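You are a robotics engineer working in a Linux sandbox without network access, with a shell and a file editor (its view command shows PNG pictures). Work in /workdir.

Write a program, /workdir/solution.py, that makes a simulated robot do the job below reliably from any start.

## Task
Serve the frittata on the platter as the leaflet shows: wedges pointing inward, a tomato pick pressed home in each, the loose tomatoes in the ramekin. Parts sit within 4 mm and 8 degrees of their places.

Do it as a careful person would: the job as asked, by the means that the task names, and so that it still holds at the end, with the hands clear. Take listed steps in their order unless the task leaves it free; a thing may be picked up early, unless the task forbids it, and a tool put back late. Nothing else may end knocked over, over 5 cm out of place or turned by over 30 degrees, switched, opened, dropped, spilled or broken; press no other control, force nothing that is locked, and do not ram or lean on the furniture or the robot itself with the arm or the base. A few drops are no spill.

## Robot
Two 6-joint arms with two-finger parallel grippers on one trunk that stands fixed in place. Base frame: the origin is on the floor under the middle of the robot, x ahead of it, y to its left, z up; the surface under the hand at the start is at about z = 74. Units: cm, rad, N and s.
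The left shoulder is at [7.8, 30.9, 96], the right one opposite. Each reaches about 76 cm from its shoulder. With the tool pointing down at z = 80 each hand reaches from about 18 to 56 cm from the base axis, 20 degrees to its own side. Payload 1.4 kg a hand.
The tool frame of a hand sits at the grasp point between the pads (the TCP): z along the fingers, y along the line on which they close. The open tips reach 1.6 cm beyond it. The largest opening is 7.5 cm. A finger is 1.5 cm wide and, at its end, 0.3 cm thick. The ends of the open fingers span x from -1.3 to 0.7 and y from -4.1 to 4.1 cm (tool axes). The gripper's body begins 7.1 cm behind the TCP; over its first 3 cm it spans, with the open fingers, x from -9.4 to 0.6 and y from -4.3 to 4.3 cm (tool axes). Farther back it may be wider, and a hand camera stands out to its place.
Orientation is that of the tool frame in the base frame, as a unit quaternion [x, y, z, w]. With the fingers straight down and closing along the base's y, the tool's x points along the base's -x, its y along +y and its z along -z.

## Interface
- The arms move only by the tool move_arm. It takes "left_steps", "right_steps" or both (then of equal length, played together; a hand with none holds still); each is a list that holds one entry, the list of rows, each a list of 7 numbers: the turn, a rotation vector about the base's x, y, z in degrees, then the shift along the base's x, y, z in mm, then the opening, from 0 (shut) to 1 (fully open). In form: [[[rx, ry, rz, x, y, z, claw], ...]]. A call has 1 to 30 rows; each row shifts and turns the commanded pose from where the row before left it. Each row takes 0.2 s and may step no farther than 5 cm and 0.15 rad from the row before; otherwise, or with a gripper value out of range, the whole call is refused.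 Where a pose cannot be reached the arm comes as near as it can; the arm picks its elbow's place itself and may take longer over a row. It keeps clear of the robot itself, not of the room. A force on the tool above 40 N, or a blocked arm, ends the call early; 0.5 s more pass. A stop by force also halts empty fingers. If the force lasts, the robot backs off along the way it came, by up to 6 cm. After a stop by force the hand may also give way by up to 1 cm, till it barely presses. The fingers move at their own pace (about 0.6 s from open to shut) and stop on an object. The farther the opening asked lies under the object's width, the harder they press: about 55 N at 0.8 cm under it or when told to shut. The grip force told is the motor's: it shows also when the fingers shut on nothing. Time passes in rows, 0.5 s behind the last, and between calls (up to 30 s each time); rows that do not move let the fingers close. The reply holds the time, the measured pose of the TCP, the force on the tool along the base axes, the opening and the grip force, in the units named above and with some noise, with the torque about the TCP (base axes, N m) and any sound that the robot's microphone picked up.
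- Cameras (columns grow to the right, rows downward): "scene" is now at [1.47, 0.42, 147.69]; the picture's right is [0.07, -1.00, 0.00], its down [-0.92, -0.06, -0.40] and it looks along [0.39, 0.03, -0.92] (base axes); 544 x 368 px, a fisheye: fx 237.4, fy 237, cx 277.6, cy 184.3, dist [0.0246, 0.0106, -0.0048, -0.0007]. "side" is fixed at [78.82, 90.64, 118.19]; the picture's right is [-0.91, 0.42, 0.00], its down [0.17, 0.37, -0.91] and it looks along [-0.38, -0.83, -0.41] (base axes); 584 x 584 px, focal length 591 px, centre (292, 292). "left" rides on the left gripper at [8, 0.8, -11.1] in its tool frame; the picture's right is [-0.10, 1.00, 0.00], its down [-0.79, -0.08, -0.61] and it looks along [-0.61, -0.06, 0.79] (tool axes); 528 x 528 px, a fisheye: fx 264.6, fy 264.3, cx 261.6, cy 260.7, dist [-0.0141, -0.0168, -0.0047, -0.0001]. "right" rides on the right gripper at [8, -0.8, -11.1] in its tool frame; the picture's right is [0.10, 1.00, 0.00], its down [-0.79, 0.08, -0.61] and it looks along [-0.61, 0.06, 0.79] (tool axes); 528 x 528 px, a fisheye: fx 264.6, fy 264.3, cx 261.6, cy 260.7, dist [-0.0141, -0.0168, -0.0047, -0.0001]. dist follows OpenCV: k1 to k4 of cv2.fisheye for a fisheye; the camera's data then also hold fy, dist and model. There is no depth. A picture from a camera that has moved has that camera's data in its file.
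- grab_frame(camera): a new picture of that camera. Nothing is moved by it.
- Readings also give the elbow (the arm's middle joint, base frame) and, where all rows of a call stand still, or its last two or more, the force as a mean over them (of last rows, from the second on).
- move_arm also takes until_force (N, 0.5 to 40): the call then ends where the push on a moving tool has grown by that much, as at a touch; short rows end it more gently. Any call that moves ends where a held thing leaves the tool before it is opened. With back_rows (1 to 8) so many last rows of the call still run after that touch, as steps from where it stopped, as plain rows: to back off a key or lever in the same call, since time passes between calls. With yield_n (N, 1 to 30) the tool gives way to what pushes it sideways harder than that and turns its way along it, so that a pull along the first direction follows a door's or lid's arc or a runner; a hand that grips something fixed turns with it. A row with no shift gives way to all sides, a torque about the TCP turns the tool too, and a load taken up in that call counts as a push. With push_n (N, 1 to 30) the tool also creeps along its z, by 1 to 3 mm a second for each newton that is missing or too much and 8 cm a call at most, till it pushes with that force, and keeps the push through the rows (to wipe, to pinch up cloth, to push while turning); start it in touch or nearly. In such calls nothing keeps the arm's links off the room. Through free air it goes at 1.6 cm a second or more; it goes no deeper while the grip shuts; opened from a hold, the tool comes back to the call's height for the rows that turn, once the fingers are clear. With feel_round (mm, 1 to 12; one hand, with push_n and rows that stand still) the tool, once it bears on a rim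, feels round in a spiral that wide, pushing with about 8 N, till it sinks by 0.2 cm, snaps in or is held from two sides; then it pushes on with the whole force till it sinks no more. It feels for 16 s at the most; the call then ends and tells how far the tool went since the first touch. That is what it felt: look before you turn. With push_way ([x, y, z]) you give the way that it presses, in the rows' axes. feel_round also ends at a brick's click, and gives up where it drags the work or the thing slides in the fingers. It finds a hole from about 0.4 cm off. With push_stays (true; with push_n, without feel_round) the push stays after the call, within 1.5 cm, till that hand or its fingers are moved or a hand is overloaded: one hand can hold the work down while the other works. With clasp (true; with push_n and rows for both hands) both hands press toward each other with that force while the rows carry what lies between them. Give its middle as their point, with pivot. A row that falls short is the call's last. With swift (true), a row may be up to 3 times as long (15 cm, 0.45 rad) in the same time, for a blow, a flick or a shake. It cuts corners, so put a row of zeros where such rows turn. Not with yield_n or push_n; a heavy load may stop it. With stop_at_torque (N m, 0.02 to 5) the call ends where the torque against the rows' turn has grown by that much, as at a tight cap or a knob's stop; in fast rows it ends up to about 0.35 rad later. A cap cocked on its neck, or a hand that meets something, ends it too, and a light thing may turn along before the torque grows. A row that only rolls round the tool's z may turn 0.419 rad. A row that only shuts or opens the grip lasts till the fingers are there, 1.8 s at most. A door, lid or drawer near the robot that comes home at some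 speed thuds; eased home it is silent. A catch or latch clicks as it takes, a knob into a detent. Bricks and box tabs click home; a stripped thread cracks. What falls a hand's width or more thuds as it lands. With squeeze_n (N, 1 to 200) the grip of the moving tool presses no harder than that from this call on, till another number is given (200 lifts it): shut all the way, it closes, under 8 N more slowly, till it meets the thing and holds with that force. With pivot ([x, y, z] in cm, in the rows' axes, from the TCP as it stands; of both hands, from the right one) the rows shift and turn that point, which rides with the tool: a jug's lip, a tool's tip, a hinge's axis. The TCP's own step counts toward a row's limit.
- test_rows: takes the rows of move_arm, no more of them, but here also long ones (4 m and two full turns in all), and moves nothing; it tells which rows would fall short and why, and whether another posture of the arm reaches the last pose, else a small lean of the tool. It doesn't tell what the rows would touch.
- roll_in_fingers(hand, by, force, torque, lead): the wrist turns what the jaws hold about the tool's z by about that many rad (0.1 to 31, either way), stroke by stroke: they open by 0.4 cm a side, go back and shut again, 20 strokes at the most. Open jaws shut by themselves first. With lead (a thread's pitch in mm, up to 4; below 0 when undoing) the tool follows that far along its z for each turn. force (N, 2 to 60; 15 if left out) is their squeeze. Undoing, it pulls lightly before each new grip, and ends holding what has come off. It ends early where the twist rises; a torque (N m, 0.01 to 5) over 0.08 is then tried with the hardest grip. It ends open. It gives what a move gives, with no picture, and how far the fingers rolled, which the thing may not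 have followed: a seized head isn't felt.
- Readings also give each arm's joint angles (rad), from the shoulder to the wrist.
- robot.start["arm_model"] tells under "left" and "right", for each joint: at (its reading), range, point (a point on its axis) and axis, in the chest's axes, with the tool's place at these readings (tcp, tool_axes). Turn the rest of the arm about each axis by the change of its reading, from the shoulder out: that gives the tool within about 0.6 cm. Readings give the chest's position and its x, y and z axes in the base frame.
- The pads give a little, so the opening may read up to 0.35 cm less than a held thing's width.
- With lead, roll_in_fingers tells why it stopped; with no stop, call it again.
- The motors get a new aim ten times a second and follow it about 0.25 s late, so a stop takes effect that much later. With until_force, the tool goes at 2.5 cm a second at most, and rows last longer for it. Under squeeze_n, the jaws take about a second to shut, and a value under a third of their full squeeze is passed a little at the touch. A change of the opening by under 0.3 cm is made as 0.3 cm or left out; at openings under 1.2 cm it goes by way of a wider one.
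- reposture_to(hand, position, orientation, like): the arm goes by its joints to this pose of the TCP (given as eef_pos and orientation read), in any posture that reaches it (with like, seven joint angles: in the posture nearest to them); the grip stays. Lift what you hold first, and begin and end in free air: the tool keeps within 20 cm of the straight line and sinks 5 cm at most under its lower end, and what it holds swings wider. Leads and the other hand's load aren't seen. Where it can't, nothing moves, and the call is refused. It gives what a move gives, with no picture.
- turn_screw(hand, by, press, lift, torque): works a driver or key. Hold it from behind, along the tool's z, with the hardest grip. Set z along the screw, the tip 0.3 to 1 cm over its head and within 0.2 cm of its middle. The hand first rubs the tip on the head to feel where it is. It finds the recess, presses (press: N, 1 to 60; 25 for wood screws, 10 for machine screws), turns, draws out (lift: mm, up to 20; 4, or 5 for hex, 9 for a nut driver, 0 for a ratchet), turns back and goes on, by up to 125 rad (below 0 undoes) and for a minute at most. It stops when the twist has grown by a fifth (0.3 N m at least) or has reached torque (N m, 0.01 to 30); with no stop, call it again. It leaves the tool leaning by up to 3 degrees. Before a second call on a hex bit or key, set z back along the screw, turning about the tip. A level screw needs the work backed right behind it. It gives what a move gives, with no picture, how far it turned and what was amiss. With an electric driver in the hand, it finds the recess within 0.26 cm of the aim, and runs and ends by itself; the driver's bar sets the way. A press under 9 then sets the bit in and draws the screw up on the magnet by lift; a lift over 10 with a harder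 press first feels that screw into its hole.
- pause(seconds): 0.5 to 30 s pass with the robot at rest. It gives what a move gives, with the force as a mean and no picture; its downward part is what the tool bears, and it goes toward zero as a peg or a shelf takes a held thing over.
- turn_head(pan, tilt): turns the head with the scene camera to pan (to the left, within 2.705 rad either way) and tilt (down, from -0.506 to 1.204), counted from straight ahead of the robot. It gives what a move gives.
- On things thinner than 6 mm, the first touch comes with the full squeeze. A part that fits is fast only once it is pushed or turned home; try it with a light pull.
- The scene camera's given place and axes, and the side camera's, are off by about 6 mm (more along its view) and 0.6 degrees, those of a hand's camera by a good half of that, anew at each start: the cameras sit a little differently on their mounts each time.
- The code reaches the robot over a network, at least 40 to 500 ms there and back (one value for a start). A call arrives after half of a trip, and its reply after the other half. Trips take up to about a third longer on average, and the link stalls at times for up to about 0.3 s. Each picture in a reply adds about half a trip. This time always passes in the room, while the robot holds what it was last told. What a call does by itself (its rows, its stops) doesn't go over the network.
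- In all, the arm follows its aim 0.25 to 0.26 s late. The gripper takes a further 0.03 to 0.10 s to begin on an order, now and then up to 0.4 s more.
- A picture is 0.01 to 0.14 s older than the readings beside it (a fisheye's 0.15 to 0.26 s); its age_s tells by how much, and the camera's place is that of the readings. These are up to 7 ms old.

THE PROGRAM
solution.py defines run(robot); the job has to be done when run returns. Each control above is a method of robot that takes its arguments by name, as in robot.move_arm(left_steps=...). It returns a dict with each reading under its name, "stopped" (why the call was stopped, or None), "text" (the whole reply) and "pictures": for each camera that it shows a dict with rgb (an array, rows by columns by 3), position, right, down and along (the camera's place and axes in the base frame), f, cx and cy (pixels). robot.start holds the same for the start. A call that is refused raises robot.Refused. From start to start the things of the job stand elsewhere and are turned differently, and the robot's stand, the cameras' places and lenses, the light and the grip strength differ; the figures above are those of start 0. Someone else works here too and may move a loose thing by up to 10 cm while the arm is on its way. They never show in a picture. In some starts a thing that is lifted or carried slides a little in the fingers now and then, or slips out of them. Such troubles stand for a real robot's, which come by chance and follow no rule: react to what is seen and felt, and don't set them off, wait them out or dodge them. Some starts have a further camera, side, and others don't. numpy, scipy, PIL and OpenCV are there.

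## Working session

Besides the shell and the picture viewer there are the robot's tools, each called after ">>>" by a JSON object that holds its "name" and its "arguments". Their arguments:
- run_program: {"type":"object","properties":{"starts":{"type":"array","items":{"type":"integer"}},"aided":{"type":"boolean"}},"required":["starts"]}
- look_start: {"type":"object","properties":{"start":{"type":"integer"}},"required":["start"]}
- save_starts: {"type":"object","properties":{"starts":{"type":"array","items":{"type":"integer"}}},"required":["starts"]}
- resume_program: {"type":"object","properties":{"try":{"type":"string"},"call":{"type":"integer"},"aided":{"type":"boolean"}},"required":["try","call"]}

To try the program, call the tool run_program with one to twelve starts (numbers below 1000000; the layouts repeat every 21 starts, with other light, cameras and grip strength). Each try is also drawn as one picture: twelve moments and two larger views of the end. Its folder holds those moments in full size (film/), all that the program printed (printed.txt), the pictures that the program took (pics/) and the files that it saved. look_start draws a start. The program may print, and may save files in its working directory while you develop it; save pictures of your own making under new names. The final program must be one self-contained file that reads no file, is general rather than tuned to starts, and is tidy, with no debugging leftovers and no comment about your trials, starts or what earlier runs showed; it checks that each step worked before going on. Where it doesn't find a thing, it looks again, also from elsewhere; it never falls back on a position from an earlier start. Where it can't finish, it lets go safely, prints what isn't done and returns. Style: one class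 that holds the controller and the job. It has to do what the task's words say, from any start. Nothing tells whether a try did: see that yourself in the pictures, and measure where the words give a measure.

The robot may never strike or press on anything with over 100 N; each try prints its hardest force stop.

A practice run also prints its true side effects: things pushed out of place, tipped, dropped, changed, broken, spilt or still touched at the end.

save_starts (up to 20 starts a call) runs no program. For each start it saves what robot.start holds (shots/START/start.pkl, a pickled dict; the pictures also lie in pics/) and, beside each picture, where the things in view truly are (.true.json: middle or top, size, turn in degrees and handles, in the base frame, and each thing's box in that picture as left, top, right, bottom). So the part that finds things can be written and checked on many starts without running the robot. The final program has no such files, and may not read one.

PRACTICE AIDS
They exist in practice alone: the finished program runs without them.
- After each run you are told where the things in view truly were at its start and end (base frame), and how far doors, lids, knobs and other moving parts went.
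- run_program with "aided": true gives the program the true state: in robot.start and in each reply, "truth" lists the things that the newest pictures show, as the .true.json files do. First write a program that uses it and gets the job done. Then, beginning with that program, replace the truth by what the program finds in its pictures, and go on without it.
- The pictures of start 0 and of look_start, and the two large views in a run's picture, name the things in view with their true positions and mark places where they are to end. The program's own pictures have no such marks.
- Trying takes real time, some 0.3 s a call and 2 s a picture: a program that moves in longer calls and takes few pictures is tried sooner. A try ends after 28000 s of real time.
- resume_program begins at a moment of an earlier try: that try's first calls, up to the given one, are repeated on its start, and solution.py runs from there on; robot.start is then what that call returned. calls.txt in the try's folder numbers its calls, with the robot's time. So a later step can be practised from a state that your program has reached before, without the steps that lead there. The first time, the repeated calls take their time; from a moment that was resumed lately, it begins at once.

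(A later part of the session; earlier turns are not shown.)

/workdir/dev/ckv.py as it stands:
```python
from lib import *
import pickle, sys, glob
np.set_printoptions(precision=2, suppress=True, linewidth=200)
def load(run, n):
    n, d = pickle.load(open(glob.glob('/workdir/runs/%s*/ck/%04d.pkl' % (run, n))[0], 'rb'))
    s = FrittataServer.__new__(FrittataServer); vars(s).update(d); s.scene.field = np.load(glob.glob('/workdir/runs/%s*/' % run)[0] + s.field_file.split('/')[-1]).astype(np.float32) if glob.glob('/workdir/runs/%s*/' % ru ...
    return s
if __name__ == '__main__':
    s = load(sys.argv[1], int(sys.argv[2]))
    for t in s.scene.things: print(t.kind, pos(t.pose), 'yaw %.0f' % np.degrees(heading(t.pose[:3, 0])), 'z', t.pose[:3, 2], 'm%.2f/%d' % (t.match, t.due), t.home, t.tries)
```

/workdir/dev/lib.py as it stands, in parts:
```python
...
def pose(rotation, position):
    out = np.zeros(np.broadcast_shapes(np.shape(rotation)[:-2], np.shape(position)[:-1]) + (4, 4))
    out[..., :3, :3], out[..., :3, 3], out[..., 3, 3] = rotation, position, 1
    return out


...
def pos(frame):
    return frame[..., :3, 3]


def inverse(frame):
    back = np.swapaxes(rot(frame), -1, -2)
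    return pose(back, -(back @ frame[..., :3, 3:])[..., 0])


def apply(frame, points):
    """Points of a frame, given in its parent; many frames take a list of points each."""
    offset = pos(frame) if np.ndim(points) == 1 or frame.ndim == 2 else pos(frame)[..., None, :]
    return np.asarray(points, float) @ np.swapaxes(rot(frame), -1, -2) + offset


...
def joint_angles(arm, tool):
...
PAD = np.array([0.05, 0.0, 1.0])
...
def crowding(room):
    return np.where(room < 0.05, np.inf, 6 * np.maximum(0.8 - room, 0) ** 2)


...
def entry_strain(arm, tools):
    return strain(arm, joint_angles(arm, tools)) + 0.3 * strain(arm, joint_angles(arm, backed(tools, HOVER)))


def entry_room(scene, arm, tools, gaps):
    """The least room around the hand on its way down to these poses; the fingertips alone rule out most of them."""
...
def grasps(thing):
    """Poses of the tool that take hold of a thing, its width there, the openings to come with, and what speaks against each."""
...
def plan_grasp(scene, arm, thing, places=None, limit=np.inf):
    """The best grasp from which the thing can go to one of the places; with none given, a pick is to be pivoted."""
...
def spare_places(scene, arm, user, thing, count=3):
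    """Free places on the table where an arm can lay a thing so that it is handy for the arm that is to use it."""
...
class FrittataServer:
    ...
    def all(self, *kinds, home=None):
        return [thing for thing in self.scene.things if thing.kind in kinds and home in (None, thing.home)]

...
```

View /workdir/v/a.png

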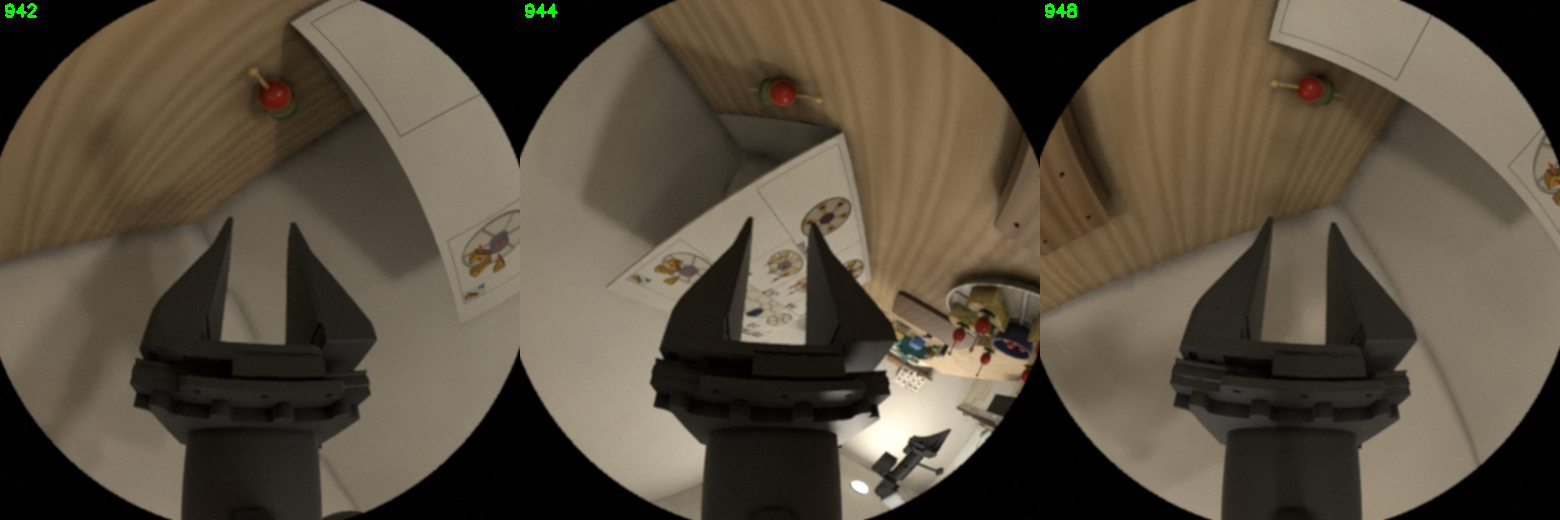

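```bash
cd /workdir/dev; cat > k5.py <<'E'
from ckv import *
s=load(sys.argv[1],int(sys.argv[2])); arm=s.right
print([(pos(t.pose),t.pose[:3,2]) for t in s.lost])
for t in s.all('pick')+s.lost:
    o=grasps(t); c=o.costs+entry_strain(arm,o.tools); ok=np.isfinite(c)
    room=np.full(len(c),-9.); room[ok]=entry_room(s.scene,arm,o.tools[ok],o.gaps[ok]); tot=c+crowding(room)
    along=apply(inverse(t.pose)@o.tools,PAD)[:,2].round(0)
    for w in np.unique(o.widths):
        k=o.widths==w; i=np.flatnonzero(k)[tot[k].argmin()]
        print(w,k.sum(),(k&ok).sum(),np.isfinite(tot[k]).sum(),'best %.1f'%tot[i],'own %.1f room %.2f'%(o.costs[i],room[i]),'maxroom %.2f'%room[k].max(),o.tools[i][:3,2],apply(o.tools[i],PAD),joint_angles(arm,o.tools[i]))
    print(plan_grasp(s.scene,arm,t,spare_places(s.scene,arm,arm,t),20))
E
python k5.py 043_start6 862;python k5.py 043_start6 884; python k5.py 043_start6 890
```

```text
[]
0.15 20412 0 0 best inf own 10.9 room -9.00 maxroom -9.00 [ 0.78 -0.19 -0.6 ] [ 80.78 -29.3   75.68] [ 0.12  1.72  0.    0.53 -0.29  2.2 ]
0.45 20412 2106 2 best 13.8 own 10.0 room 0.15 maxroom 0.15 [ 0.71 -0.33 -0.62] [ 74.97 -29.15  74.93] [ 0.08  1.41  0.38  0.52 -0.4  -0.52]
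2.3 61236 2619 55 best 6.0 own 2.7 room 0.36 maxroom 0.67 [ 0.82  0.   -0.58] [ 77.63 -29.22  75.39] [-0.01  1.47  0.31  0.41  0.01 -0.33]
namespace(arm=namespace(name='right', base=array([  6., -30.,  96.]), flaws=array([-0.  , -0.  ,  0.  ,  0.02,  0.01,  0.04,  0.  ,  0.  , -0.  ,  0.01, -0.  ,  0.01, -0.  , -0.  ,  0.  ,  0.  ,  0.  , -0.  , -0.  , -0.  , -0.  , -0.13,  0.3 ,  0.14,  0.72, -0.05, -0.09]), slack=array([0., 0., 0., 0., 0., 0.]), low=array([-2.58, -1.54, -0.21, -1.3 , -1.54, -2.06]), high=array([3.02, 2.06, 2.81, 1.78, 1.54, 2.06]), links=[np.float64(2.0003319999999998), np.float64(26.398471546663455), np.float64(25.216926854793385), np.float64(7.397972890523033)], tcp=array([ 4.39,  0.  , 16.63]), flaw_mean=array([-0.  , -0.  ,  0.  ,  0.02,  0.01,  0.04,  0.  ,  0.  , -0.  ,  0.01, -0.  ,  0.01, -0.  , -0.  ,  0.  ,  0.  ,  0.  , -0.  , -0.  , -0.  , -0.  , -0.13,  0.3 ,  0.14,  0.72, -0.05, -0.09]), flaw_hold=array([[1.56e+10, 0.00e+00, 0.00e+00, 0.00e+00, 0.00e+00, 0.00e+00, 0.00e+00, 0.00e+00, 0.00e+00, 0.00e+00, 0.00e+00, 0.00e+00, 0.00e+00, 0.00e+00, 0.00e+00, 0.00e+00, 0.00e+00, 0.00e+00, 0.00e+00,
        0.00e+00, 0.00e+00, 0.00e+00, 0.00e+00, 0.00e+00, 0.00e+00, 0.00e+00, 0.00e+00],
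       [0.00e+00, 1.56e+10, 0.00e+00, 0.00e+00, 0.00e+00, 0.00e+00, 0.00e+00, 0.00e+00, 0.00e+00, 0.00e+00, 0.00e+00, 0.00e+00, 0.00e+00, 0.00e+00, 0.00e+00, 0.00e+00, 0.00e+00, 0.00e+00, 0.00e+00,
        0.00e+00, 0.00e+00, 0.00e+00, 0.00e+00, 0.00e+00, 0.00e+00, 0.00e+00, 0.00e+00],
       [0.00e+00, 0.00e+00, 1.56e+10, 0.00e+00, 0.00e+00, 0.00e+00, 0.00e+00, 0.00e+00, 0.00e+00, 0.00e+00, 0.00e+00, 0.00e+00, 0.00e+00, 0.00e+00, 0.00e+00, 0.00e+00, 0.00e+00, 0.00e+00, 0.00e+00,
        0.00e+00, 0.00e+00, 0.00e+00, 0.00e+00, 0.00e+00, 0.00e+00, 0.00e+00, 0.00e+00],
       [0.00e+00, 0.00e+00, 0.00e+00, 8.16e+08, 0.00e+00, 0.00e+00, 0.00e+00, 0.00e+00, 0.00e+00, 0.00e+00, 0.00e+00, 0.00e+00, 0.00e+00, 0.00e+00, 0.00e+00, 0.00e+00, 0.00e+00, 0.00e+00, 0.00e+00,
        0.00e+00, 0.00e+00, 0.00e+00, 0.00e+00, 0.00e+00, 0.00e+00, 0.00e+00, 0.00e+00],
       [0.00e+00, 0.00e+00, 0.00e+00, 0.00e+00, 1.11e+09, 0.00e+00, 0.00e+00, 0.00e+00, 0.00e+00, 0.00e+00, 0.00e+00, 0.00e+00, 0.00e+00, 0.00e+00, 0.00e+00, 0.00e+00, 0.00e+00, 0.00e+00, 0.00e+00,
        0.00e+00, 0.00e+00, 0.00e+00, 0.00e+00, 0.00e+00, 0.00e+00, 0.00e+00, 0.00e+00],
       [0.00e+00, 0.00e+00, 0.00e+00, 0.00e+00, 0.00e+00, 1.11e+09, 0.00e+00, 0.00e+00, 0.00e+00, 0.00e+00, 0.00e+00, 0.00e+00, 0.00e+00, 0.00e+00, 0.00e+00, 0.00e+00, 0.00e+00, 0.00e+00, 0.00e+00,
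        0.00e+00, 0.00e+00, 0.00e+00, 0.00e+00, 0.00e+00, 0.00e+00, 0.00e+00, 0.00e+00],
       [0.00e+00, 0.00e+00, 0.00e+00, 0.00e+00, 0.00e+00, 0.00e+00, 1.00e+14, 0.00e+00, 0.00e+00, 0.00e+00, 0.00e+00, 0.00e+00, 0.00e+00, 0.00e+00, 0.00e+00, 0.00e+00, 0.00e+00, 0.00e+00, 0.00e+00,
        0.00e+00, 0.00e+00, 0.00e+00, 0.00e+00, 0.00e+00, 0.00e+00, 0.00e+00, 0.00e+00],
       [0.00e+00, 0.00e+00, 0.00e+00, 0.00e+00, 0.00e+00, 0.00e+00, 0.00e+00, 4.00e+12, 0.00e+00, 0.00e+00, 0.00e+00, 0.00e+00, 0.00e+00, 0.00e+00, 0.00e+00, 0.00e+00, 0.00e+00, 0.00e+00, 0.00e+00,
        0.00e+00, 0.00e+00, 0.00e+00, 0.00e+00, 0.00e+00, 0.00e+00, 0.00e+00, 0.00e+00],
       [0.00e+00, 0.00e+00, 0.00e+00, 0.00e+00, 0.00e+00, 0.00e+00, 0.00e+00, 0.00e+00, 2.78e+12, 0.00e+00, 0.00e+00, 0.00e+00, 0.00e+00, 0.00e+00, 0.00e+00, 0.00e+00, 0.00e+00, 0.00e+00, 0.00e+00,
        0.00e+00, 0.00e+00, 0.00e+00, 0.00e+00, 0.00e+00, 0.00e+00, 0.00e+00, 0.00e+00],
       [0.00e+00, 0.00e+00, 0.00e+00, 0.00e+00, 0.00e+00, 0.00e+00, 0.00e+00, 0.00e+00, 0.00e+00, 1.11e+11, 0.00e+00, 0.00e+00, 0.00e+00, 0.00e+00, 0.00e+00, 0.00e+00, 0.00e+00, 0.00e+00, 0.00e+00,
        0.00e+00, 0.00e+00, 0.00e+00, 0.00e+00, 0.00e+00, 0.00e+00, 0.00e+00, 0.00e+00],
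       [0.00e+00, 0.00e+00, 0.00e+00, 0.00e+00, 0.00e+00, 0.00e+00, 0.00e+00, 0.00e+00, 0.00e+00, 0.00e+00, 1.56e+10, 0.00e+00, 0.00e+00, 0.00e+00, 0.00e+00, 0.00e+00, 0.00e+00, 0.00e+00, 0.00e+00,
        0.00e+00, 0.00e+00, 0.00e+00, 0.00e+00, 0.00e+00, 0.00e+00, 0.00e+00, 0.00e+00],
       [0.00e+00, 0.00e+00, 0.00e+00, 0.00e+00, 0.00e+00, 0.00e+00, 0.00e+00, 0.00e+00, 0.00e+00, 0.00e+00, 0.00e+00, 4.00e+10, 0.00e+00, 0.00e+00, 0.00e+00, 0.00e+00, 0.00e+00, 0.00e+00, 0.00e+00,
        0.00e+00, 0.00e+00, 0.00e+00, 0.00e+00, 0.00e+00, 0.00e+00, 0.00e+00, 0.00e+00],
       [0.00e+00, 0.00e+00, 0.00e+00, 0.00e+00, 0.00e+00, 0.00e+00, 0.00e+00, 0.00e+00, 0.00e+00, 0.00e+00, 0.00e+00, 0.00e+00, 1.00e+12, 0.00e+00, 0.00e+00, 0.00e+00, 0.00e+00, 0.00e+00, 0.00e+00,
        0.00e+00, 0.00e+00, 0.00e+00, 0.00e+00, 0.00e+00, 0.00e+00, 0.00e+00, 0.00e+00],
       [0.00e+00, 0.00e+00, 0.00e+00, 0.00e+00, 0.00e+00, 0.00e+00, 0.00e+00, 0.00e+00, 0.00e+00, 0.00e+00, 0.00e+00, 0.00e+00, 0.00e+00, 6.25e+12, 0.00e+00, 0.00e+00, 0.00e+00, 0.00e+00, 0.00e+00,
        0.00e+00, 0.00e+00, 0.00e+00, 0.00e+00, 0.00e+00, 0.00e+00, 0.00e+00, 0.00e+00],
       [0.00e+00, 0.00e+00, 0.00e+00, 0.00e+00, 0.00e+00, 0.00e+00, 0.00e+00, 0.00e+00, 0.00e+00, 0.00e+00, 0.00e+00, 0.00e+00, 0.00e+00, 0.00e+00, 6.25e+12, 0.00e+00, 0.00e+00, 0.00e+00, 0.00e+00,
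        0.00e+00, 0.00e+00, 0.00e+00, 0.00e+00, 0.00e+00, 0.00e+00, 0.00e+00, 0.00e+00],
       [0.00e+00, 0.00e+00, 0.00e+00, 0.00e+00, 0.00e+00, 0.00e+00, 0.00e+00, 0.00e+00, 0.00e+00, 0.00e+00, 0.00e+00, 0.00e+00, 0.00e+00, 0.00e+00, 0.00e+00, 6.25e+12, 0.00e+00, 0.00e+00, 0.00e+00,
        0.00e+00, 0.00e+00, 0.00e+00, 0.00e+00, 0.00e+00, 0.00e+00, 0.00e+00, 0.00e+00],
       [0.00e+00, 0.00e+00, 0.00e+00, 0.00e+00, 0.00e+00, 0.00e+00, 0.00e+00, 0.00e+00, 0.00e+00, 0.00e+00, 0.00e+00, 0.00e+00, 0.00e+00, 0.00e+00, 0.00e+00, 0.00e+00, 6.25e+12, 0.00e+00, 0.00e+00,
        0.00e+00, 0.00e+00, 0.00e+00, 0.00e+00, 0.00e+00, 0.00e+00, 0.00e+00, 0.00e+00],
       [0.00e+00, 0.00e+00, 0.00e+00, 0.00e+00, 0.00e+00, 0.00e+00, 0.00e+00, 0.00e+00, 0.00e+00, 0.00e+00, 0.00e+00, 0.00e+00, 0.00e+00, 0.00e+00, 0.00e+00, 0.00e+00, 0.00e+00, 6.25e+12, 0.00e+00,
        0.00e+00, 0.00e+00, 0.00e+00, 0.00e+00, 0.00e+00, 0.00e+00, 0.00e+00, 0.00e+00],
       [0.00e+00, 0.00e+00, 0.00e+00, 0.00e+00, 0.00e+00, 0.00e+00, 0.00e+00, 0.00e+00, 0.00e+00, 0.00e+00, 0.00e+00, 0.00e+00, 0.00e+00, 0.00e+00, 0.00e+00, 0.00e+00, 0.00e+00, 0.00e+00, 4.00e+10,
        0.00e+00, 0.00e+00, 0.00e+00, 0.00e+00, 0.00e+00, 0.00e+00, 0.00e+00, 0.00e+00],
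       [0.00e+00, 0.00e+00, 0.00e+00, 0.00e+00, 0.00e+00, 0.00e+00, 0.00e+00, 0.00e+00, 0.00e+00, 0.00e+00, 0.00e+00, 0.00e+00, 0.00e+00, 0.00e+00, 0.00e+00, 0.00e+00, 0.00e+00, 0.00e+00, 0.00e+00,
        4.00e+10, 0.00e+00, 0.00e+00, 0.00e+00, 0.00e+00, 0.00e+00, 0.00e+00, 0.00e+00],
       [0.00e+00, 0.00e+00, 0.00e+00, 0.00e+00, 0.00e+00, 0.00e+00, 0.00e+00, 0.00e+00, 0.00e+00, 0.00e+00, 0.00e+00, 0.00e+00, 0.00e+00, 0.00e+00, 0.00e+00, 0.00e+00, 0.00e+00, 0.00e+00, 0.00e+00,
        0.00e+00, 4.00e+10, 0.00e+00, 0.00e+00, 0.00e+00, 0.00e+00, 0.00e+00, 0.00e+00],
       [0.00e+00, 0.00e+00, 0.00e+00, 0.00e+00, 0.00e+00, 0.00e+00, 0.00e+00, 0.00e+00, 0.00e+00, 0.00e+00, 0.00e+00, 0.00e+00, 0.00e+00, 0.00e+00, 0.00e+00, 0.00e+00, 0.00e+00, 0.00e+00, 0.00e+00,
        0.00e+00, 0.00e+00, 1.11e+07, 0.00e+00, 0.00e+00, 0.00e+00, 0.00e+00, 0.00e+00],
       [0.00e+00, 0.00e+00, 0.00e+00, 0.00e+00, 0.00e+00, 0.00e+00, 0.00e+00, 0.00e+00, 0.00e+00, 0.00e+00, 0.00e+00, 0.00e+00, 0.00e+00, 0.00e+00, 0.00e+00, 0.00e+00, 0.00e+00, 0.00e+00, 0.00e+00,
        0.00e+00, 0.00e+00, 0.00e+00, 1.11e+07, 0.00e+00, 0.00e+00, 0.00e+00, 0.00e+00],
       [0.00e+00, 0.00e+00, 0.00e+00, 0.00e+00, 0.00e+00, 0.00e+00, 0.00e+00, 0.00e+00, 0.00e+00, 0.00e+00, 0.00e+00, 0.00e+00, 0.00e+00, 0.00e+00, 0.00e+00, 0.00e+00, 0.00e+00, 0.00e+00, 0.00e+00,
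        0.00e+00, 0.00e+00, 0.00e+00, 0.00e+00, 1.11e+07, 0.00e+00, 0.00e+00, 0.00e+00],
       [0.00e+00, 0.00e+00, 0.00e+00, 0.00e+00, 0.00e+00, 0.00e+00, 0.00e+00, 0.00e+00, 0.00e+00, 0.00e+00, 0.00e+00, 0.00e+00, 0.00e+00, 0.00e+00, 0.00e+00, 0.00e+00, 0.00e+00, 0.00e+00, 0.00e+00,
        0.00e+00, 0.00e+00, 0.00e+00, 0.00e+00, 0.00e+00, 1.11e+05, 0.00e+00, 0.00e+00],
       [0.00e+00, 0.00e+00, 0.00e+00, 0.00e+00, 0.00e+00, 0.00e+00, 0.00e+00, 0.00e+00, 0.00e+00, 0.00e+00, 0.00e+00, 0.00e+00, 0.00e+00, 0.00e+00, 0.00e+00, 0.00e+00, 0.00e+00, 0.00e+00, 0.00e+00,
        0.00e+00, 0.00e+00, 0.00e+00, 0.00e+00, 0.00e+00, 0.00e+00, 1.11e+05, 0.00e+00],
       [0.00e+00, 0.00e+00, 0.00e+00, 0.00e+00, 0.00e+00, 0.00e+00, 0.00e+00, 0.00e+00, 0.00e+00, 0.00e+00, 0.00e+00, 0.00e+00, 0.00e+00, 0.00e+00, 0.00e+00, 0.00e+00, 0.00e+00, 0.00e+00, 0.00e+00,
        0.00e+00, 0.00e+00, 0.00e+00, 0.00e+00, 0.00e+00, 0.00e+00, 0.00e+00, 1.11e+05]]), command=array([0.52, 0.3 , 1.85, 0.45, 0.28, 0.94]), seat=array([[  0.1 ,  -0.79,  -0.61,   7.96],
       [  1.  ,   0.08,   0.06,  -0.73],
       [  0.  ,  -0.61,   0.79, -11.1 ],
       [  0.  ,   0.  ,   0.  ,   1.  ]]), rival=(array([[  7.79,  30.44, 106.53],
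       [  7.88,  30.47, 111.81],
       [  7.97,  30.49, 117.09],
       [  8.06,  30.51, 122.37],
       [ 12.93,  31.81, 122.1 ],
       [ 17.79,  33.11, 121.83],
       [ 22.66,  34.4 , 121.57],
       [ 27.53,  35.7 , 121.3 ],
       [ 32.39,  37.  , 121.03],
       [ 32.39,  37.  , 116.59],
       [ 32.4 ,  37.  , 111.  ],
       [ 32.2 ,  37.  , 104.  ],
       [ 29.  ,  37.  ,  98.  ],
       [ 21.  ,  37.  , 109.  ]]), array([5. , 5. , 5. , 5. , 4.8, 4.8, 4.8, 4.8, 4.2, 4.2, 5. , 7.5, 5. , 4. ])), midlines=[0.0, np.float64(0.12110928634426443), np.float64(0.09723185359866449), np.float64(0.11009441276172455), np.float64(0.08758759617018813), np.float64(0.12947714537141053), np.float64(0.07956946626731565), np.float64(0.08614437605635139), np.float64(0.08789879233014908), np.float64(0.10037266286916235), np.float64(0.13804840107577213), np.float64(0.14942287032728502), np.float64(0.13733268305943686), np.float64(0.13528660149488259), np.float64(0.09952847597026372), np.float64(0.09981494663434332), np.float64(0.080027412879939), np.float64(0.08600431929222256), np.float64(0.17563933713308888), np.float64(0.17003846242741058), np.float64(0.15685932790801235)], way=array([-1., -1.,  1., -1.,  1., -1.]), claw=np.float64(0.5306666666666667), load=None, held=array([[-0.57,  0.38, -0.72,  0.09],
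       [ 0.54,  0.84,  0.01,  0.16],
       [ 0.61, -0.39, -0.69,  1.04],
       [ 0.  ,  0.  ,  0.  ,  1.  ]]), grip=2.31, lag=array([-0.15,  7.61,  0.  ,  0.  , -2.28,  7.74, -0.51,  2.58, -3.8 , 11.34, -0.12,  1.55,  1.22, 21.06, -0.05,  2.74,  0.31, 19.35,  0.01, -0.01, -0.1 , 15.31, -0.  ,  0.  , -1.88, -0.73, -0.67,
       -2.22, -1.47,  1.46]), lag_doubt=array([[ 0.13, -0.01,  0.  ,  0.  , -0.02,  0.02,  0.  , -0.  ,  0.02,  0.03, -0.  , -0.  , -0.01,  0.01, -0.  ,  0.  , -0.02, -0.  ,  0.  , -0.  ,  0.07, -0.  ,  0.  ,  0.  ,  0.01, -0.02,  0.01,
         0.01, -0.01,  0.15],
       [-0.01,  0.06,  0.  ,  0.  , -0.02,  0.  , -0.  , -0.  ,  0.03, -0.  ,  0.  , -0.  , -0.01, -0.  ,  0.  , -0.  ,  0.  , -0.  ,  0.  ,  0.  , -0.  , -0.  ,  0.  ,  0.  ,  0.01,  0.  , -0.  ,
         0.  ,  0.  , -0.01],
       [ 0.  ,  0.  ,  0.09,  0.  ,  0.  ,  0.  ,  0.  ,  0.  ,  0.  ,  0.  ,  0.  ,  0.  ,  0.  ,  0.  ,  0.  ,  0.  ,  0.  ,  0.  ,  0.  ,  0.  ,  0.  ,  0.  ,  0.  ,  0.  ,  0.  ,  0.  ,  0.  ,
         0.  ,  0.  ,  0.  ],
       [ 0.  ,  0.  ,  0.  ,  0.16,  0.  ,  0.  ,  0.  ,  0.  ,  0.  ,  0.  ,  0.  ,  0.  ,  0.  ,  0.  ,  0.  ,  0.  ,  0.  ,  0.  ,  0.  ,  0.  ,  0.  ,  0.  ,  0.  ,  0.  ,  0.  ,  0.  ,  0.  ,
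         0.  ,  0.  ,  0.  ],
       [-0.02, -0.02,  0.  ,  0.  ,  1.33,  0.09, -0.11, -0.  , -0.1 , -0.16,  0.03,  0.03, -0.4 ,  0.01,  0.  , -0.  , -0.01,  0.  , -0.  , -0.  ,  0.03, -0.  , -0.  , -0.  , -0.05, -0.  ,  0.16,
         0.03, -0.06,  0.01],
       [ 0.02,  0.  ,  0.  ,  0.  ,  0.09,  0.98,  0.01, -0.11,  0.08, -0.09,  0.04,  0.01, -0.31,  0.  , -0.  , -0.  ,  0.  ,  0.  , -0.  ,  0.  , -0.01, -0.  , -0.  ,  0.  ,  0.02,  0.  ,  0.08,
         0.  , -0.01,  0.01],
       [ 0.  , -0.  ,  0.  ,  0.  , -0.11,  0.01,  0.01, -0.  , -0.01,  0.01, -0.  , -0.  ,  0.03, -0.  ,  0.  ,  0.  ,  0.  , -0.  ,  0.  ,  0.  , -0.  ,  0.  , -0.  ,  0.  , -0.  , -0.  , -0.01,
        -0.  ,  0.  ,  0.  ],
       [-0.  , -0.  ,  0.  ,  0.  , -0.  , -0.11, -0.  ,  0.01, -0.01,  0.01, -0.  , -0.  ,  0.03, -0.  ,  0.  ,  0.  , -0.  , -0.  ,  0.  , -0.  ,  0.  ,  0.  ,  0.  , -0.  , -0.  ,  0.  , -0.01,
        -0.  ,  0.  , -0.  ],
       [ 0.02,  0.03,  0.  ,  0.  , -0.1 ,  0.08, -0.01, -0.01,  1.25, -0.44, -0.17,  0.08, -0.29,  0.01,  0.  , -0.01, -0.01,  0.  ,  0.  , -0.  ,  0.07, -0.  ,  0.  ,  0.  ,  0.06,  0.  ,  0.04,
        -0.01,  0.01,  0.13],
       [ 0.03, -0.  ,  0.  ,  0.  , -0.16, -0.09,  0.01,  0.01, -0.44,  1.41,  0.06, -0.31,  0.13,  0.01,  0.  , -0.01, -0.  , -0.  , -0.  ,  0.  , -0.01,  0.  ,  0.  ,  0.  ,  0.  , -0.01, -0.04,
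         0.01,  0.01,  0.  ],
       [-0.  ,  0.  ,  0.  ,  0.  ,  0.03,  0.04, -0.  , -0.  , -0.17,  0.06,  0.06, -0.01, -0.06, -0.  , -0.  ,  0.  , -0.  ,  0.  ,  0.  , -0.  , -0.  , -0.  ,  0.  , -0.  ,  0.01,  0.  ,  0.01,
        -0.01,  0.  , -0.  ],
       [-0.  , -0.  ,  0.  ,  0.  ,  0.03,  0.01, -0.  , -0.  ,  0.08, -0.31, -0.01,  0.07, -0.02,  0.  , -0.  ,  0.  , -0.  ,  0.  ,  0.  , -0.  ,  0.  , -0.  , -0.  , -0.  , -0.  ,  0.  ,  0.01,
        -0.  , -0.  ,  0.  ],
       [-0.01, -0.01,  0.  ,  0.  , -0.4 , -0.31,  0.03,  0.03, -0.29,  0.13, -0.06, -0.02,  0.82,  0.01, -0.01,  0.01,  0.02, -0.01, -0.  ,  0.  , -0.05,  0.  ,  0.  ,  0.  , -0.04,  0.  , -0.18,
         0.04, -0.  , -0.1 ],
       [ 0.01, -0.  ,  0.  ,  0.  ,  0.01,  0.  , -0.  , -0.  ,  0.01,  0.01, -0.  ,  0.  ,  0.01,  0.09,  0.  , -0.03, -0.01,  0.  ,  0.  , -0.  , -0.01,  0.  ,  0.  , -0.  , -0.  , -0.  ,  0.01,
        -0.02, -0.01, -0.  ],
       [-0.  ,  0.  ,  0.  ,  0.  ,  0.  , -0.  ,  0.  ,  0.  ,  0.  ,  0.  , -0.  , -0.  , -0.01,  0.  ,  0.08,  0.01, -0.  , -0.  ,  0.  , -0.  ,  0.  ,  0.  ,  0.  ,  0.  ,  0.  ,  0.  ,  0.  ,
         0.01, -0.01, -0.  ],
       [ 0.  , -0.  ,  0.  ,  0.  , -0.  , -0.  ,  0.  ,  0.  , -0.01, -0.01,  0.  ,  0.  ,  0.01, -0.03,  0.01,  0.15,  0.  ,  0.  , -0.  ,  0.  ,  0.01, -0.  , -0.  , -0.  , -0.  , -0.  ,  0.  ,
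        -0.  ,  0.01,  0.01],
       [-0.02,  0.  ,  0.  ,  0.  , -0.01,  0.  ,  0.  , -0.  , -0.01, -0.  , -0.  , -0.  ,  0.02, -0.01, -0.  ,  0.  ,  0.11,  0.  , -0.  ,  0.  ,  0.11, -0.  , -0.  , -0.  , -0.  , -0.  , -0.01,
         0.04,  0.06,  0.08],
       [-0.  , -0.  ,  0.  ,  0.  ,  0.  ,  0.  , -0.  , -0.  ,  0.  , -0.  ,  0.  ,  0.  , -0.01,  0.  , -0.  ,  0.  ,  0.  ,  0.08,  0.  , -0.02,  0.01,  0.  , -0.  , -0.  , -0.  ,  0.  , -0.  ,
        -0.  ,  0.01,  0.01],
< truncated lines 114-132 >
...3,  0.  , -0.  , -0.  , -0.01,  0.01, -0.01, -0.  ,  0.04, -0.02,  0.01, -0.  ,  0.04, -0.  , -0.  ,  0.  ,  0.19, -0.01,  0.  ,  0.  ,  0.17, -0.03,  0.12,
         1.02, -0.03,  0.18],
       [-0.01,  0.  ,  0.  ,  0.  , -0.06, -0.01,  0.  ,  0.  ,  0.01,  0.01,  0.  , -0.  , -0.  , -0.01, -0.01,  0.01,  0.06,  0.01, -0.  ,  0.  ,  0.04,  0.  , -0.  , -0.  , -0.04, -0.09, -0.1 ,
        -0.03,  1.14,  0.03],
       [ 0.15, -0.01,  0.  ,  0.  ,  0.01,  0.01,  0.  , -0.  ,  0.13,  0.  , -0.  ,  0.  , -0.1 , -0.  , -0.  ,  0.01,  0.08,  0.01, -0.  ,  0.  ,  2.08, -0.  , -0.  , -0.  ,  0.  , -0.17,  0.03,
         0.18,  0.03,  3.71]]), reading=array([0.52, 0.31, 1.84, 0.45, 0.28, 0.94]), gap=3.98, squeeze=0.1, table=array([0.42, 0.19, 4.6 ], dtype=float32), seen=None), thing=namespace(kind='pick', parts=[namespace(points=array([[ 0.3 ,  0.  , -1.13],
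       [ 0.24,  0.18, -1.13],
       [ 0.09,  0.29, -1.13],
       [-0.09,  0.29, -1.13],
       [-0.24,  0.18, -1.13],
       [-0.3 ,  0.  , -1.13],
       [-0.24, -0.18, -1.13],
       [-0.09, -0.29, -1.13],
       [ 0.09, -0.29, -1.13],
       [ 0.24, -0.18, -1.13],
       [ 0.83,  0.  , -0.83],
       [ 0.67,  0.49, -0.83],
       [ 0.26,  0.79, -0.83],
       [-0.26,  0.79, -0.83],
       [-0.67,  0.49, -0.83],
       [-0.83,  0.  , -0.83],
       [-0.67, -0.49, -0.83],
       [-0.26, -0.79, -0.83],
       [ 0.26, -0.79, -0.83],
       [ 0.67, -0.49, -0.83],
       [ 1.13,  0.  , -0.3 ],
       [ 0.91,  0.66, -0.3 ],
       [ 0.35,  1.07, -0.3 ],
       [-0.35,  1.07, -0.3 ],
       [-0.91,  0.66, -0.3 ],
       [-1.13,  0.  , -0.3 ],
       [-0.91, -0.66, -0.3 ],
       [-0.35, -1.07, -0.3 ],
       [ 0.35, -1.07, -0.3 ],
       [ 0.91, -0.66, -0.3 ],
       [ 1.13,  0.  ,  0.3 ],
       [ 0.91,  0.66,  0.3 ],
       [ 0.35,  1.07,  0.3 ],
       [-0.35,  1.07,  0.3 ],
       [-0.91,  0.66,  0.3 ],
       [-1.13,  0.  ,  0.3 ],
       [-0.91, -0.66,  0.3 ],
       [-0.35, -1.07,  0.3 ],
       [ 0.35, -1.07,  0.3 ],
       [ 0.91, -0.66,  0.3 ],
       [ 0.83,  0.  ,  0.83],
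       [ 0.67,  0.49,  0.83],
       [ 0.26,  0.79,  0.83],
       [-0.26,  0.79,  0.83],
       [-0.67,  0.49,  0.83],
       [-0.83,  0.  ,  0.83],
       [-0.67, -0.49,  0.83],
       [-0.26, -0.79,  0.83],
       [ 0.26, -0.79,  0.83],
       [ 0.67, -0.49,  0.83],
       [ 0.3 ,  0.  ,  1.13],
       [ 0.24,  0.18,  1.13],
       [ 0.09,  0.29,  1.13],
       [-0.09,  0.29,  1.13],
       [-0.24,  0.18,  1.13],
       [-0.3 ,  0.  ,  1.13],
       [-0.24, -0.18,  1.13],
       [-0.09, -0.29,  1.13],
       [ 0.09, -0.29,  1.13],
       [ 0.24, -0.18,  1.13]]), tint='red', radius=1.17, hollow=False, middle=array([-0., -0., -0.]), size=np.float64(1.17), planes=array([[-0.95, -0.31, -0.  , -1.07],
       [-0.95,  0.31, -0.  , -1.07],
       [-0.83, -0.27, -0.48, -1.09],
       [-0.83, -0.27,  0.48, -1.09],
       [-0.83,  0.27, -0.48, -1.09],
       [-0.83,  0.27,  0.48, -1.09],
       [-0.59, -0.81, -0.  , -1.07],
       [-0.59,  0.81,  0.  , -1.07],
       [-0.52, -0.71, -0.48, -1.09],
       [-0.52, -0.71,  0.48, -1.09],
       [-0.52,  0.71, -0.48, -1.09],
       [-0.52,  0.71,  0.48, -1.09],
       [-0.49, -0.16, -0.85, -1.12],
       [-0.49, -0.16,  0.85, -1.12],
       [-0.49,  0.16, -0.85, -1.12],
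       [-0.49,  0.16,  0.85, -1.12],
       [-0.3 , -0.42, -0.85, -1.12],
       [-0.3 , -0.42,  0.85, -1.12],
       [-0.3 ,  0.42, -0.85, -1.12],
       [-0.3 ,  0.42,  0.85, -1.12],
       [-0.  , -1.  ,  0.  , -1.07],
       [-0.  , -0.88, -0.48, -1.09],
       [-0.  , -0.88,  0.48, -1.09],
       [-0.  , -0.52, -0.85, -1.12],
       [-0.  , -0.52,  0.85, -1.12],
       [ 0.  ,  0.  , -1.  , -1.13],
       [-0.  ,  0.  ,  1.  , -1.13],
       [ 0.  ,  0.52, -0.85, -1.12],
       [ 0.  ,  0.52,  0.85, -1.12],
       [ 0.  ,  0.88, -0.48, -1.09],
       [ 0.  ,  0.88,  0.48, -1.09],
       [ 0.  ,  1.  ,  0.  , -1.07],
       [ 0.3 , -0.42, -0.85, -1.12],
       [ 0.3 , -0.42,  0.85, -1.12],
       [ 0.3 ,  0.42, -0.85, -1.12],
       [ 0.3 ,  0.42,  0.85, -1.12],
       [ 0.49, -0.16, -0.85, -1.12],
       [ 0.49, -0.16,  0.85, -1.12],
       [ 0.49,  0.16, -0.85, -1.12],
       [ 0.49,  0.16,  0.85, -1.12],
       [ 0.52, -0.71, -0.48, -1.09],
       [ 0.52, -0.71,  0.48, -1.09],
       [ 0.52,  0.71, -0.48, -1.09],
       [ 0.52,  0.71,  0.48, -1.09],
       [ 0.59, -0.81, -0.  , -1.07],
       [ 0.59,  0.81, -0.  , -1.07],
       [ 0.83, -0.27, -0.48, -1.09],
       [ 0.83, -0.27,  0.48, -1.09],
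       [ 0.83,  0.27, -0.48, -1.09],
       [ 0.83,  0.27,  0.48, -1.09],
       [ 0.95, -0.31,  0.  , -1.07],
       [ 0.95,  0.31,  0.  , -1.07]])), namespace(points=array([[ 1.33,  0.  , -1.82],
       [ 1.3 ,  0.26, -1.82],
       [ 1.23,  0.51, -1.82],
       [ 1.11,  0.74, -1.82],
       [ 0.94,  0.94, -1.82],
       [ 0.74,  1.11, -1.82],
       [ 0.51,  1.23, -1.82],
       [ 0.26,  1.3 , -1.82],
       [ 0.  ,  1.33, -1.82],
       [-0.26,  1.3 , -1.82],
       [-0.51,  1.23, -1.82],
       [-0.74,  1.11, -1.82],
       [-0.94,  0.94, -1.82],
       [-1.11,  0.74, -1.82],
       [-1.23,  0.51, -1.82],
       [-1.3 ,  0.26, -1.82],
       [-1.33,  0.  , -1.82],
       [-1.3 , -0.26, -1.82],
       [-1.23, -0.51, -1.82],
       [-1.11, -0.74, -1.82],
       [-0.94, -0.94, -1.82],
       [-0.74, -1.11, -1.82],
       [-0.51, -1.23, -1.82],
       [-0.26, -1.3 , -1.82],
       [-0.  , -1.33, -1.82],
       [ 0.26, -1.3 , -1.82],
       [ 0.51, -1.23, -1.82],
       [ 0.74, -1.11, -1.82],
       [ 0.94, -0.94, -1.82],
       [ 1.11, -0.74, -1.82],
       [ 1.23, -0.51, -1.82],
       [ 1.3 , -0.26, -1.82],
       [ 1.33,  0.  , -1.28],
       [ 1.3 ,  0.26, -1.28],
       [ 1.23,  0.51, -1.28],
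       [ 1.11,  0.74, -1.28],
       [ 0.94,  0.94, -1.28],
       [ 0.74,  1.11, -1.28],
       [ 0.51,  1.23, -1.28],
       [ 0.26,  1.3 , -1.28],
       [ 0.  ,  1.33, -1.28],
       [-0.26,  1.3 , -1.28],
       [-0.51,  1.23, -1.28],
       [-0.74,  1.11, -1.28],
       [-0.94,  0.94, -1.28],
       [-1.11,  0.74, -1.28],
       [-1.23,  0.51, -1.28],
       [-1.3 ,  0.26, -1.28],
       [-1.33,  0.  , -1.28],
       [-1.3 , -0.26, -1.28],
       [-1.23, -0.51, -1.28],
       [-1.11, -0.74, -1.28],
       [-0.94, -0.94, -1.28],
       [-0.74, -1.11, -1.28],
       [-0.51, -1.23, -1.28],
       [-0.26, -1.3 , -1.28],
       [-0.  , -1.33, -1.28],
       [ 0.26, -1.3 , -1.28],
       [ 0.51, -1.23, -1.28],
       [ 0.74, -1.11, -1.28],
       [ 0.94, -0.94, -1.28],
       [ 1.11, -0.74, -1.28],
       [ 1.23, -0.51, -1.28],
       [ 1.3 , -0.26, -1.28]]), tint='green', radius=None, hollow=False, middle=array([-0.  , -0.  , -1.55]), size=np.float64(1.3571293232407884), planes=array([[-1.  , -0.1 , -0.  , -1.32],
       [-1.  ,  0.1 ,  0.  , -1.32],
       [-0.96, -0.29,  0.  , -1.32],
       [-0.96,  0.29, -0.  , -1.32],
       [-0.88, -0.47, -0.  , -1.32],
       [-0.88,  0.47,  0.  , -1.32],
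       [-0.77, -0.63, -0.  , -1.32],
       [-0.77,  0.63,  0.  , -1.32],
       [-0.63, -0.77,  0.  , -1.32],
       [-0.63,  0.77, -0.  , -1.32],
       [-0.47, -0.88, -0.  , -1.32],
       [-0.47,  0.88,  0.  , -1.32],
       [-0.29, -0.96,  0.  , -1.32],
       [-0.29,  0.96,  0.  , -1.32],
       [-0.1 , -1.  ,  0.  , -1.32],
       [-0.1 ,  1.  , -0.  , -1.32],
       [ 0.  ,  0.  , -1.  , -1.82],
       [-0.  ,  0.  ,  1.  ,  1.28],
       [ 0.1 , -1.  ,  0.  , -1.32],
       [ 0.1 ,  1.  ,  0.  , -1.32],
       [ 0.29, -0.96, -0.  , -1.32],
       [ 0.29,  0.96,  0.  , -1.32],
       [ 0.47, -0.88,  0.  , -1.32],
       [ 0.47,  0.88, -0.  , -1.32],
       [ 0.63, -0.77, -0.  , -1.32],
       [ 0.63,  0.77,  0.  , -1.32],
       [ 0.77, -0.63, -0.  , -1.32],
       [ 0.77,  0.63, -0.  , -1.32],
       [ 0.88, -0.47,  0.  , -1.32],
       [ 0.88,  0.47, -0.  , -1.32],
       [ 0.96, -0.29,  0.  , -1.32],
       [ 0.96,  0.29,  0.  , -1.32],
       [ 1.  , -0.1 ,  0.  , -1.32],
       [ 1.  ,  0.1 , -0.  , -1.32]])), namespace(points=array([[ 0.14,  0.  ,  3.3 ],
       [ 0.07,  0.12,  3.3 ],
       [-0.07,  0.12,  3.3 ],
       [-0.14,  0.  ,  3.3 ],
       [-0.07, -0.12,  3.3 ],
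       [ 0.07, -0.12,  3.3 ],
       [ 0.14,  0.  , -2.9 ],
       [ 0.07,  0.12, -2.9 ],
       [-0.07,  0.12, -2.9 ],
       [-0.14,  0.  , -2.9 ],
       [-0.07, -0.12, -2.9 ],
       [ 0.07, -0.12, -2.9 ],
       [ 0.  ,  0.  , -3.85]]), tint=None, radius=None, hollow=False, middle=array([-0.  ,  0.  , -0.11]), size=np.float64(3.7384615384615385), planes=array([[-0.87, -0.5 , -0.  , -0.12],
       [-0.87,  0.5 , -0.  , -0.12],
       [-0.86, -0.5 , -0.13, -0.49],
       [-0.86,  0.5 , -0.13, -0.49],
       [-0.  , -1.  , -0.  , -0.12],
       [-0.  , -0.99, -0.13, -0.49],
       [-0.  , -0.  ,  1.  , -3.3 ],
       [ 0.  ,  0.99, -0.13, -0.49],
       [ 0.  ,  1.  ,  0.  , -0.12],
       [ 0.86, -0.5 , -0.13, -0.49],
       [ 0.86,  0.5 , -0.13, -0.49],
       [ 0.87, -0.5 ,  0.  , -0.12],
       [ 0.87,  0.5 , -0.  , -0.12]])), namespace(points=array([[ 0.09,  0.  ,  3.03],
       [ 0.07,  0.05,  3.03],
       [ 0.03,  0.09,  3.03],
       [-0.03,  0.09,  3.03],
       [-0.07,  0.05,  3.03],
       [-0.09,  0.  ,  3.03],
       [-0.07, -0.05,  3.03],
       [-0.03, -0.09,  3.03],
       [ 0.03, -0.09,  3.03],
       [ 0.07, -0.05,  3.03],
       [ 0.25,  0.  ,  3.12],
       [ 0.2 ,  0.15,  3.12],
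       [ 0.08,  0.24,  3.12],
       [-0.08,  0.24,  3.12],
       [-0.2 ,  0.15,  3.12],
       [-0.25,  0.  ,  3.12],
       [-0.2 , -0.15,  3.12],
       [-0.08, -0.24,  3.12],
       [ 0.08, -0.24,  3.12],
       [ 0.2 , -0.15,  3.12],
       [ 0.34,  0.  ,  3.28],
       [ 0.27,  0.2 ,  3.28],
       [ 0.1 ,  0.32,  3.28],
       [-0.1 ,  0.32,  3.28],
       [-0.27,  0.2 ,  3.28],
       [-0.34,  0.  ,  3.28],
       [-0.27, -0.2 ,  3.28],
       [-0.1 , -0.32,  3.28],
       [ 0.1 , -0.32,  3.28],
       [ 0.27, -0.2 ,  3.28],
       [ 0.34,  0.  ,  3.46],
       [ 0.27,  0.2 ,  3.46],
       [ 0.1 ,  0.32,  3.46],
       [-0.1 ,  0.32,  3.46],
       [-0.27,  0.2 ,  3.46],
       [-0.34,  0.  ,  3.46],
       [-0.27, -0.2 ,  3.46],
       [-0.1 , -0.32,  3.46],
       [ 0.1 , -0.32,  3.46],
       [ 0.27, -0.2 ,  3.46],
       [ 0.25,  0.  ,  3.62],
       [ 0.2 ,  0.15,  3.62],
       [ 0.08,  0.24,  3.62],
       [-0.08,  0.24,  3.62],
       [-0.2 ,  0.15,  3.62],
       [-0.25,  0.  ,  3.62],
       [-0.2 , -0.15,  3.62],
       [-0.08, -0.24,  3.62],
       [ 0.08, -0.24,  3.62],
       [ 0.2 , -0.15,  3.62],
       [ 0.09,  0.  ,  3.71],
       [ 0.07,  0.05,  3.71],
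       [ 0.03,  0.09,  3.71],
       [-0.03,  0.09,  3.71],
       [-0.07,  0.05,  3.71],
       [-0.09,  0.  ,  3.71],
       [-0.07, -0.05,  3.71],
       [-0.03, -0.09,  3.71],
       [ 0.03, -0.09,  3.71],
       [ 0.07, -0.05,  3.71]]), tint=None, radius=0.35, hollow=False, middle=array([-0.  , -0.  ,  3.37]), size=np.float64(0.35000000000000314), planes=array([[-0.95, -0.31, -0.  , -0.32],
       [-0.95,  0.31, -0.  , -0.32],
       [-0.83, -0.27, -0.48,  1.3 ],
       [-0.83, -0.27,  0.48, -1.95],
       [-0.83,  0.27, -0.48,  1.3 ],
       [-0.83,  0.27,  0.48, -1.95],
       [-0.59, -0.81, -0.  , -0.32],
       [-0.59,  0.81, -0.  , -0.32],
       [-0.52, -0.71, -0.48,  1.3 ],
       [-0.52, -0.71,  0.48, -1.95],
       [-0.52,  0.71, -0.48,  1.3 ],
       [-0.52,  0.71,  0.48, -1.95],
       [-0.49, -0.16, -0.85,  2.55],
       [-0.49, -0.16,  0.85, -3.21],
       [-0.49,  0.16, -0.85,  2.55],
       [-0.49,  0.16,  0.85, -3.21],
       [-0.3 , -0.42, -0.85,  2.55],
       [-0.3 , -0.42,  0.85, -3.21],
       [-0.3 ,  0.42, -0.85,  2.55],
       [-0.3 ,  0.42,  0.85, -3.21],
       [-0.  , -1.  ,  0.  , -0.32],
       [-0.  , -0.88, -0.48,  1.3 ],
       [-0.  , -0.88,  0.48, -1.95],
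       [-0.  , -0.52, -0.85,  2.55],
       [-0.  , -0.52,  0.85, -3.21],
       [-0.  ,  0.  , -1.  ,  3.03],
       [ 0.  , -0.  ,  1.  , -3.71],
       [ 0.  ,  0.52, -0.85,  2.55],
       [ 0.  ,  0.52,  0.85, -3.21],
       [ 0.  ,  0.88, -0.48,  1.3 ],
       [ 0.  ,  0.88,  0.48, -1.95],
       [ 0.  ,  1.  , -0.  , -0.32],
       [ 0.3 , -0.42, -0.85,  2.55],
       [ 0.3 , -0.42,  0.85, -3.21],
       [ 0.3 ,  0.42, -0.85,  2.55],
       [ 0.3 ,  0.42,  0.85, -3.21],
       [ 0.49, -0.16, -0.85,  2.55],
       [ 0.49, -0.16,  0.85, -3.21],
       [ 0.49,  0.16, -0.85,  2.55],
       [ 0.49,  0.16,  0.85, -3.21],
       [ 0.52, -0.71, -0.48,  1.3 ],
       [ 0.52, -0.71,  0.48, -1.95],
       [ 0.52,  0.71, -0.48,  1.3 ],
       [ 0.52,  0.71,  0.48, -1.95],
       [ 0.59, -0.81, -0.  , -0.32],
       [ 0.59,  0.81, -0.  , -0.32],
       [ 0.83, -0.27, -0.48,  1.3 ],
       [ 0.83, -0.27,  0.48, -1.95],
       [ 0.83,  0.27, -0.48,  1.3 ],
       [ 0.83,  0.27,  0.48, -1.95],
       [ 0.95, -0.31,  0.  , -0.32],
       [ 0.95,  0.31, -0.  , -0.32]]))], pose=array([[  0.16,  -0.05,  -0.99,  77.92],
       [ -0.13,  -0.99,   0.02, -29.23],
       [ -0.98,   0.12,  -0.17,  75.19],
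       [  0.  ,   0.  ,   0.  ,   1.  ]]), match=np.float64(0.875), shown=np.int64(56), due=64, sides=np.int64(1), home=False, tries=0, hole_seen=False, anchor=array([[  0.16,  -0.05,  -0.99,  77.92],
       [ -0.13,  -0.99,   0.02, -29.23],
       [ -0.98,   0.12,  -0.17,  75.19],
       [  0.  ,   0.  ,   0.  ,   1.  ]]), hold=array([[27777.78,     0.  ,     0.  ,     0.  ,     0.  ,     0.  ],
       [    0.  , 27777.78,     0.  ,     0.  ,     0.  ,     0.  ],
       [    0.  ,     0.  , 27777.78,     0.  ,     0.  ,     0.  ],
       [    0.  ,     0.  ,     0.  ,  1111.11,     0.  ,     0.  ],
       [    0.  ,     0.  ,     0.  ,     0.  ,  1111.11,     0.  ],
       [    0.  ,     0.  ,     0.  ,     0.  ,     0.  ,   400.  ]])), tool=array([[ -0.55,   0.19,   0.82,  76.84],
       [  0.33,   0.94,   0.  , -29.24],
       [ -0.77,   0.28,  -0.58,  76.  ],
       [  0.  ,   0.  ,   0.  ,   1.  ]]), gap=np.float64(3.1999999999999997), width=np.float64(2.3), cost=np.float64(10.432754489479194))
[(array([ 78.67, -28.99,  74.79]), array([-0.96,  0.16, -0.25]))]
0.15 20412 0 0 best inf own 11.2 room -9.00 maxroom -9.00 [ 0.75 -0.29 -0.6 ] [ 81.44 -29.44  75.52] [ 0.15  1.71  0.    0.57 -0.41  2.08]
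0.45 20412 1722 0 best inf own 12.2 room -9.00 maxroom -0.10 [ 0.75 -0.29 -0.6 ] [ 75.8  -28.52  74.6 ] [ 0.18  1.45  0.61  0.24 -0.44  2.06]
2.3 61236 1506 0 best inf own 11.5 room -9.00 maxroom -0.18 [ 0.75 -0.29 -0.6 ] [ 78.67 -28.99  74.79] [ 0.17  1.73  0.    0.56 -0.42  2.07]
None
[(array([ 78.6 , -28.98,  74.79]), array([-0.93,  0.27, -0.25]))]
0.15 20412 0 0 best inf own 11.2 room -9.00 maxroom -9.00 [ 0.7  -0.38 -0.6 ] [ 81.29 -29.78  75.52] [ 0.17  1.7   0.    0.63 -0.52  1.98]
0.45 20412 1632 0 best inf own 12.2 room -0.82 maxroom 0.01 [ 0.7  -0.38 -0.6 ] [ 75.82 -28.16  74.6 ] [ 0.21  1.59  0.3   0.47 -0.55  1.94]
2.3 61236 1449 0 best inf own 11.5 room -9.00 maxroom -0.19 [ 0.7  -0.38 -0.6 ] [ 78.6  -28.98  74.79] [ 0.19  1.72  0.    0.62 -0.53  1.96]
None
```

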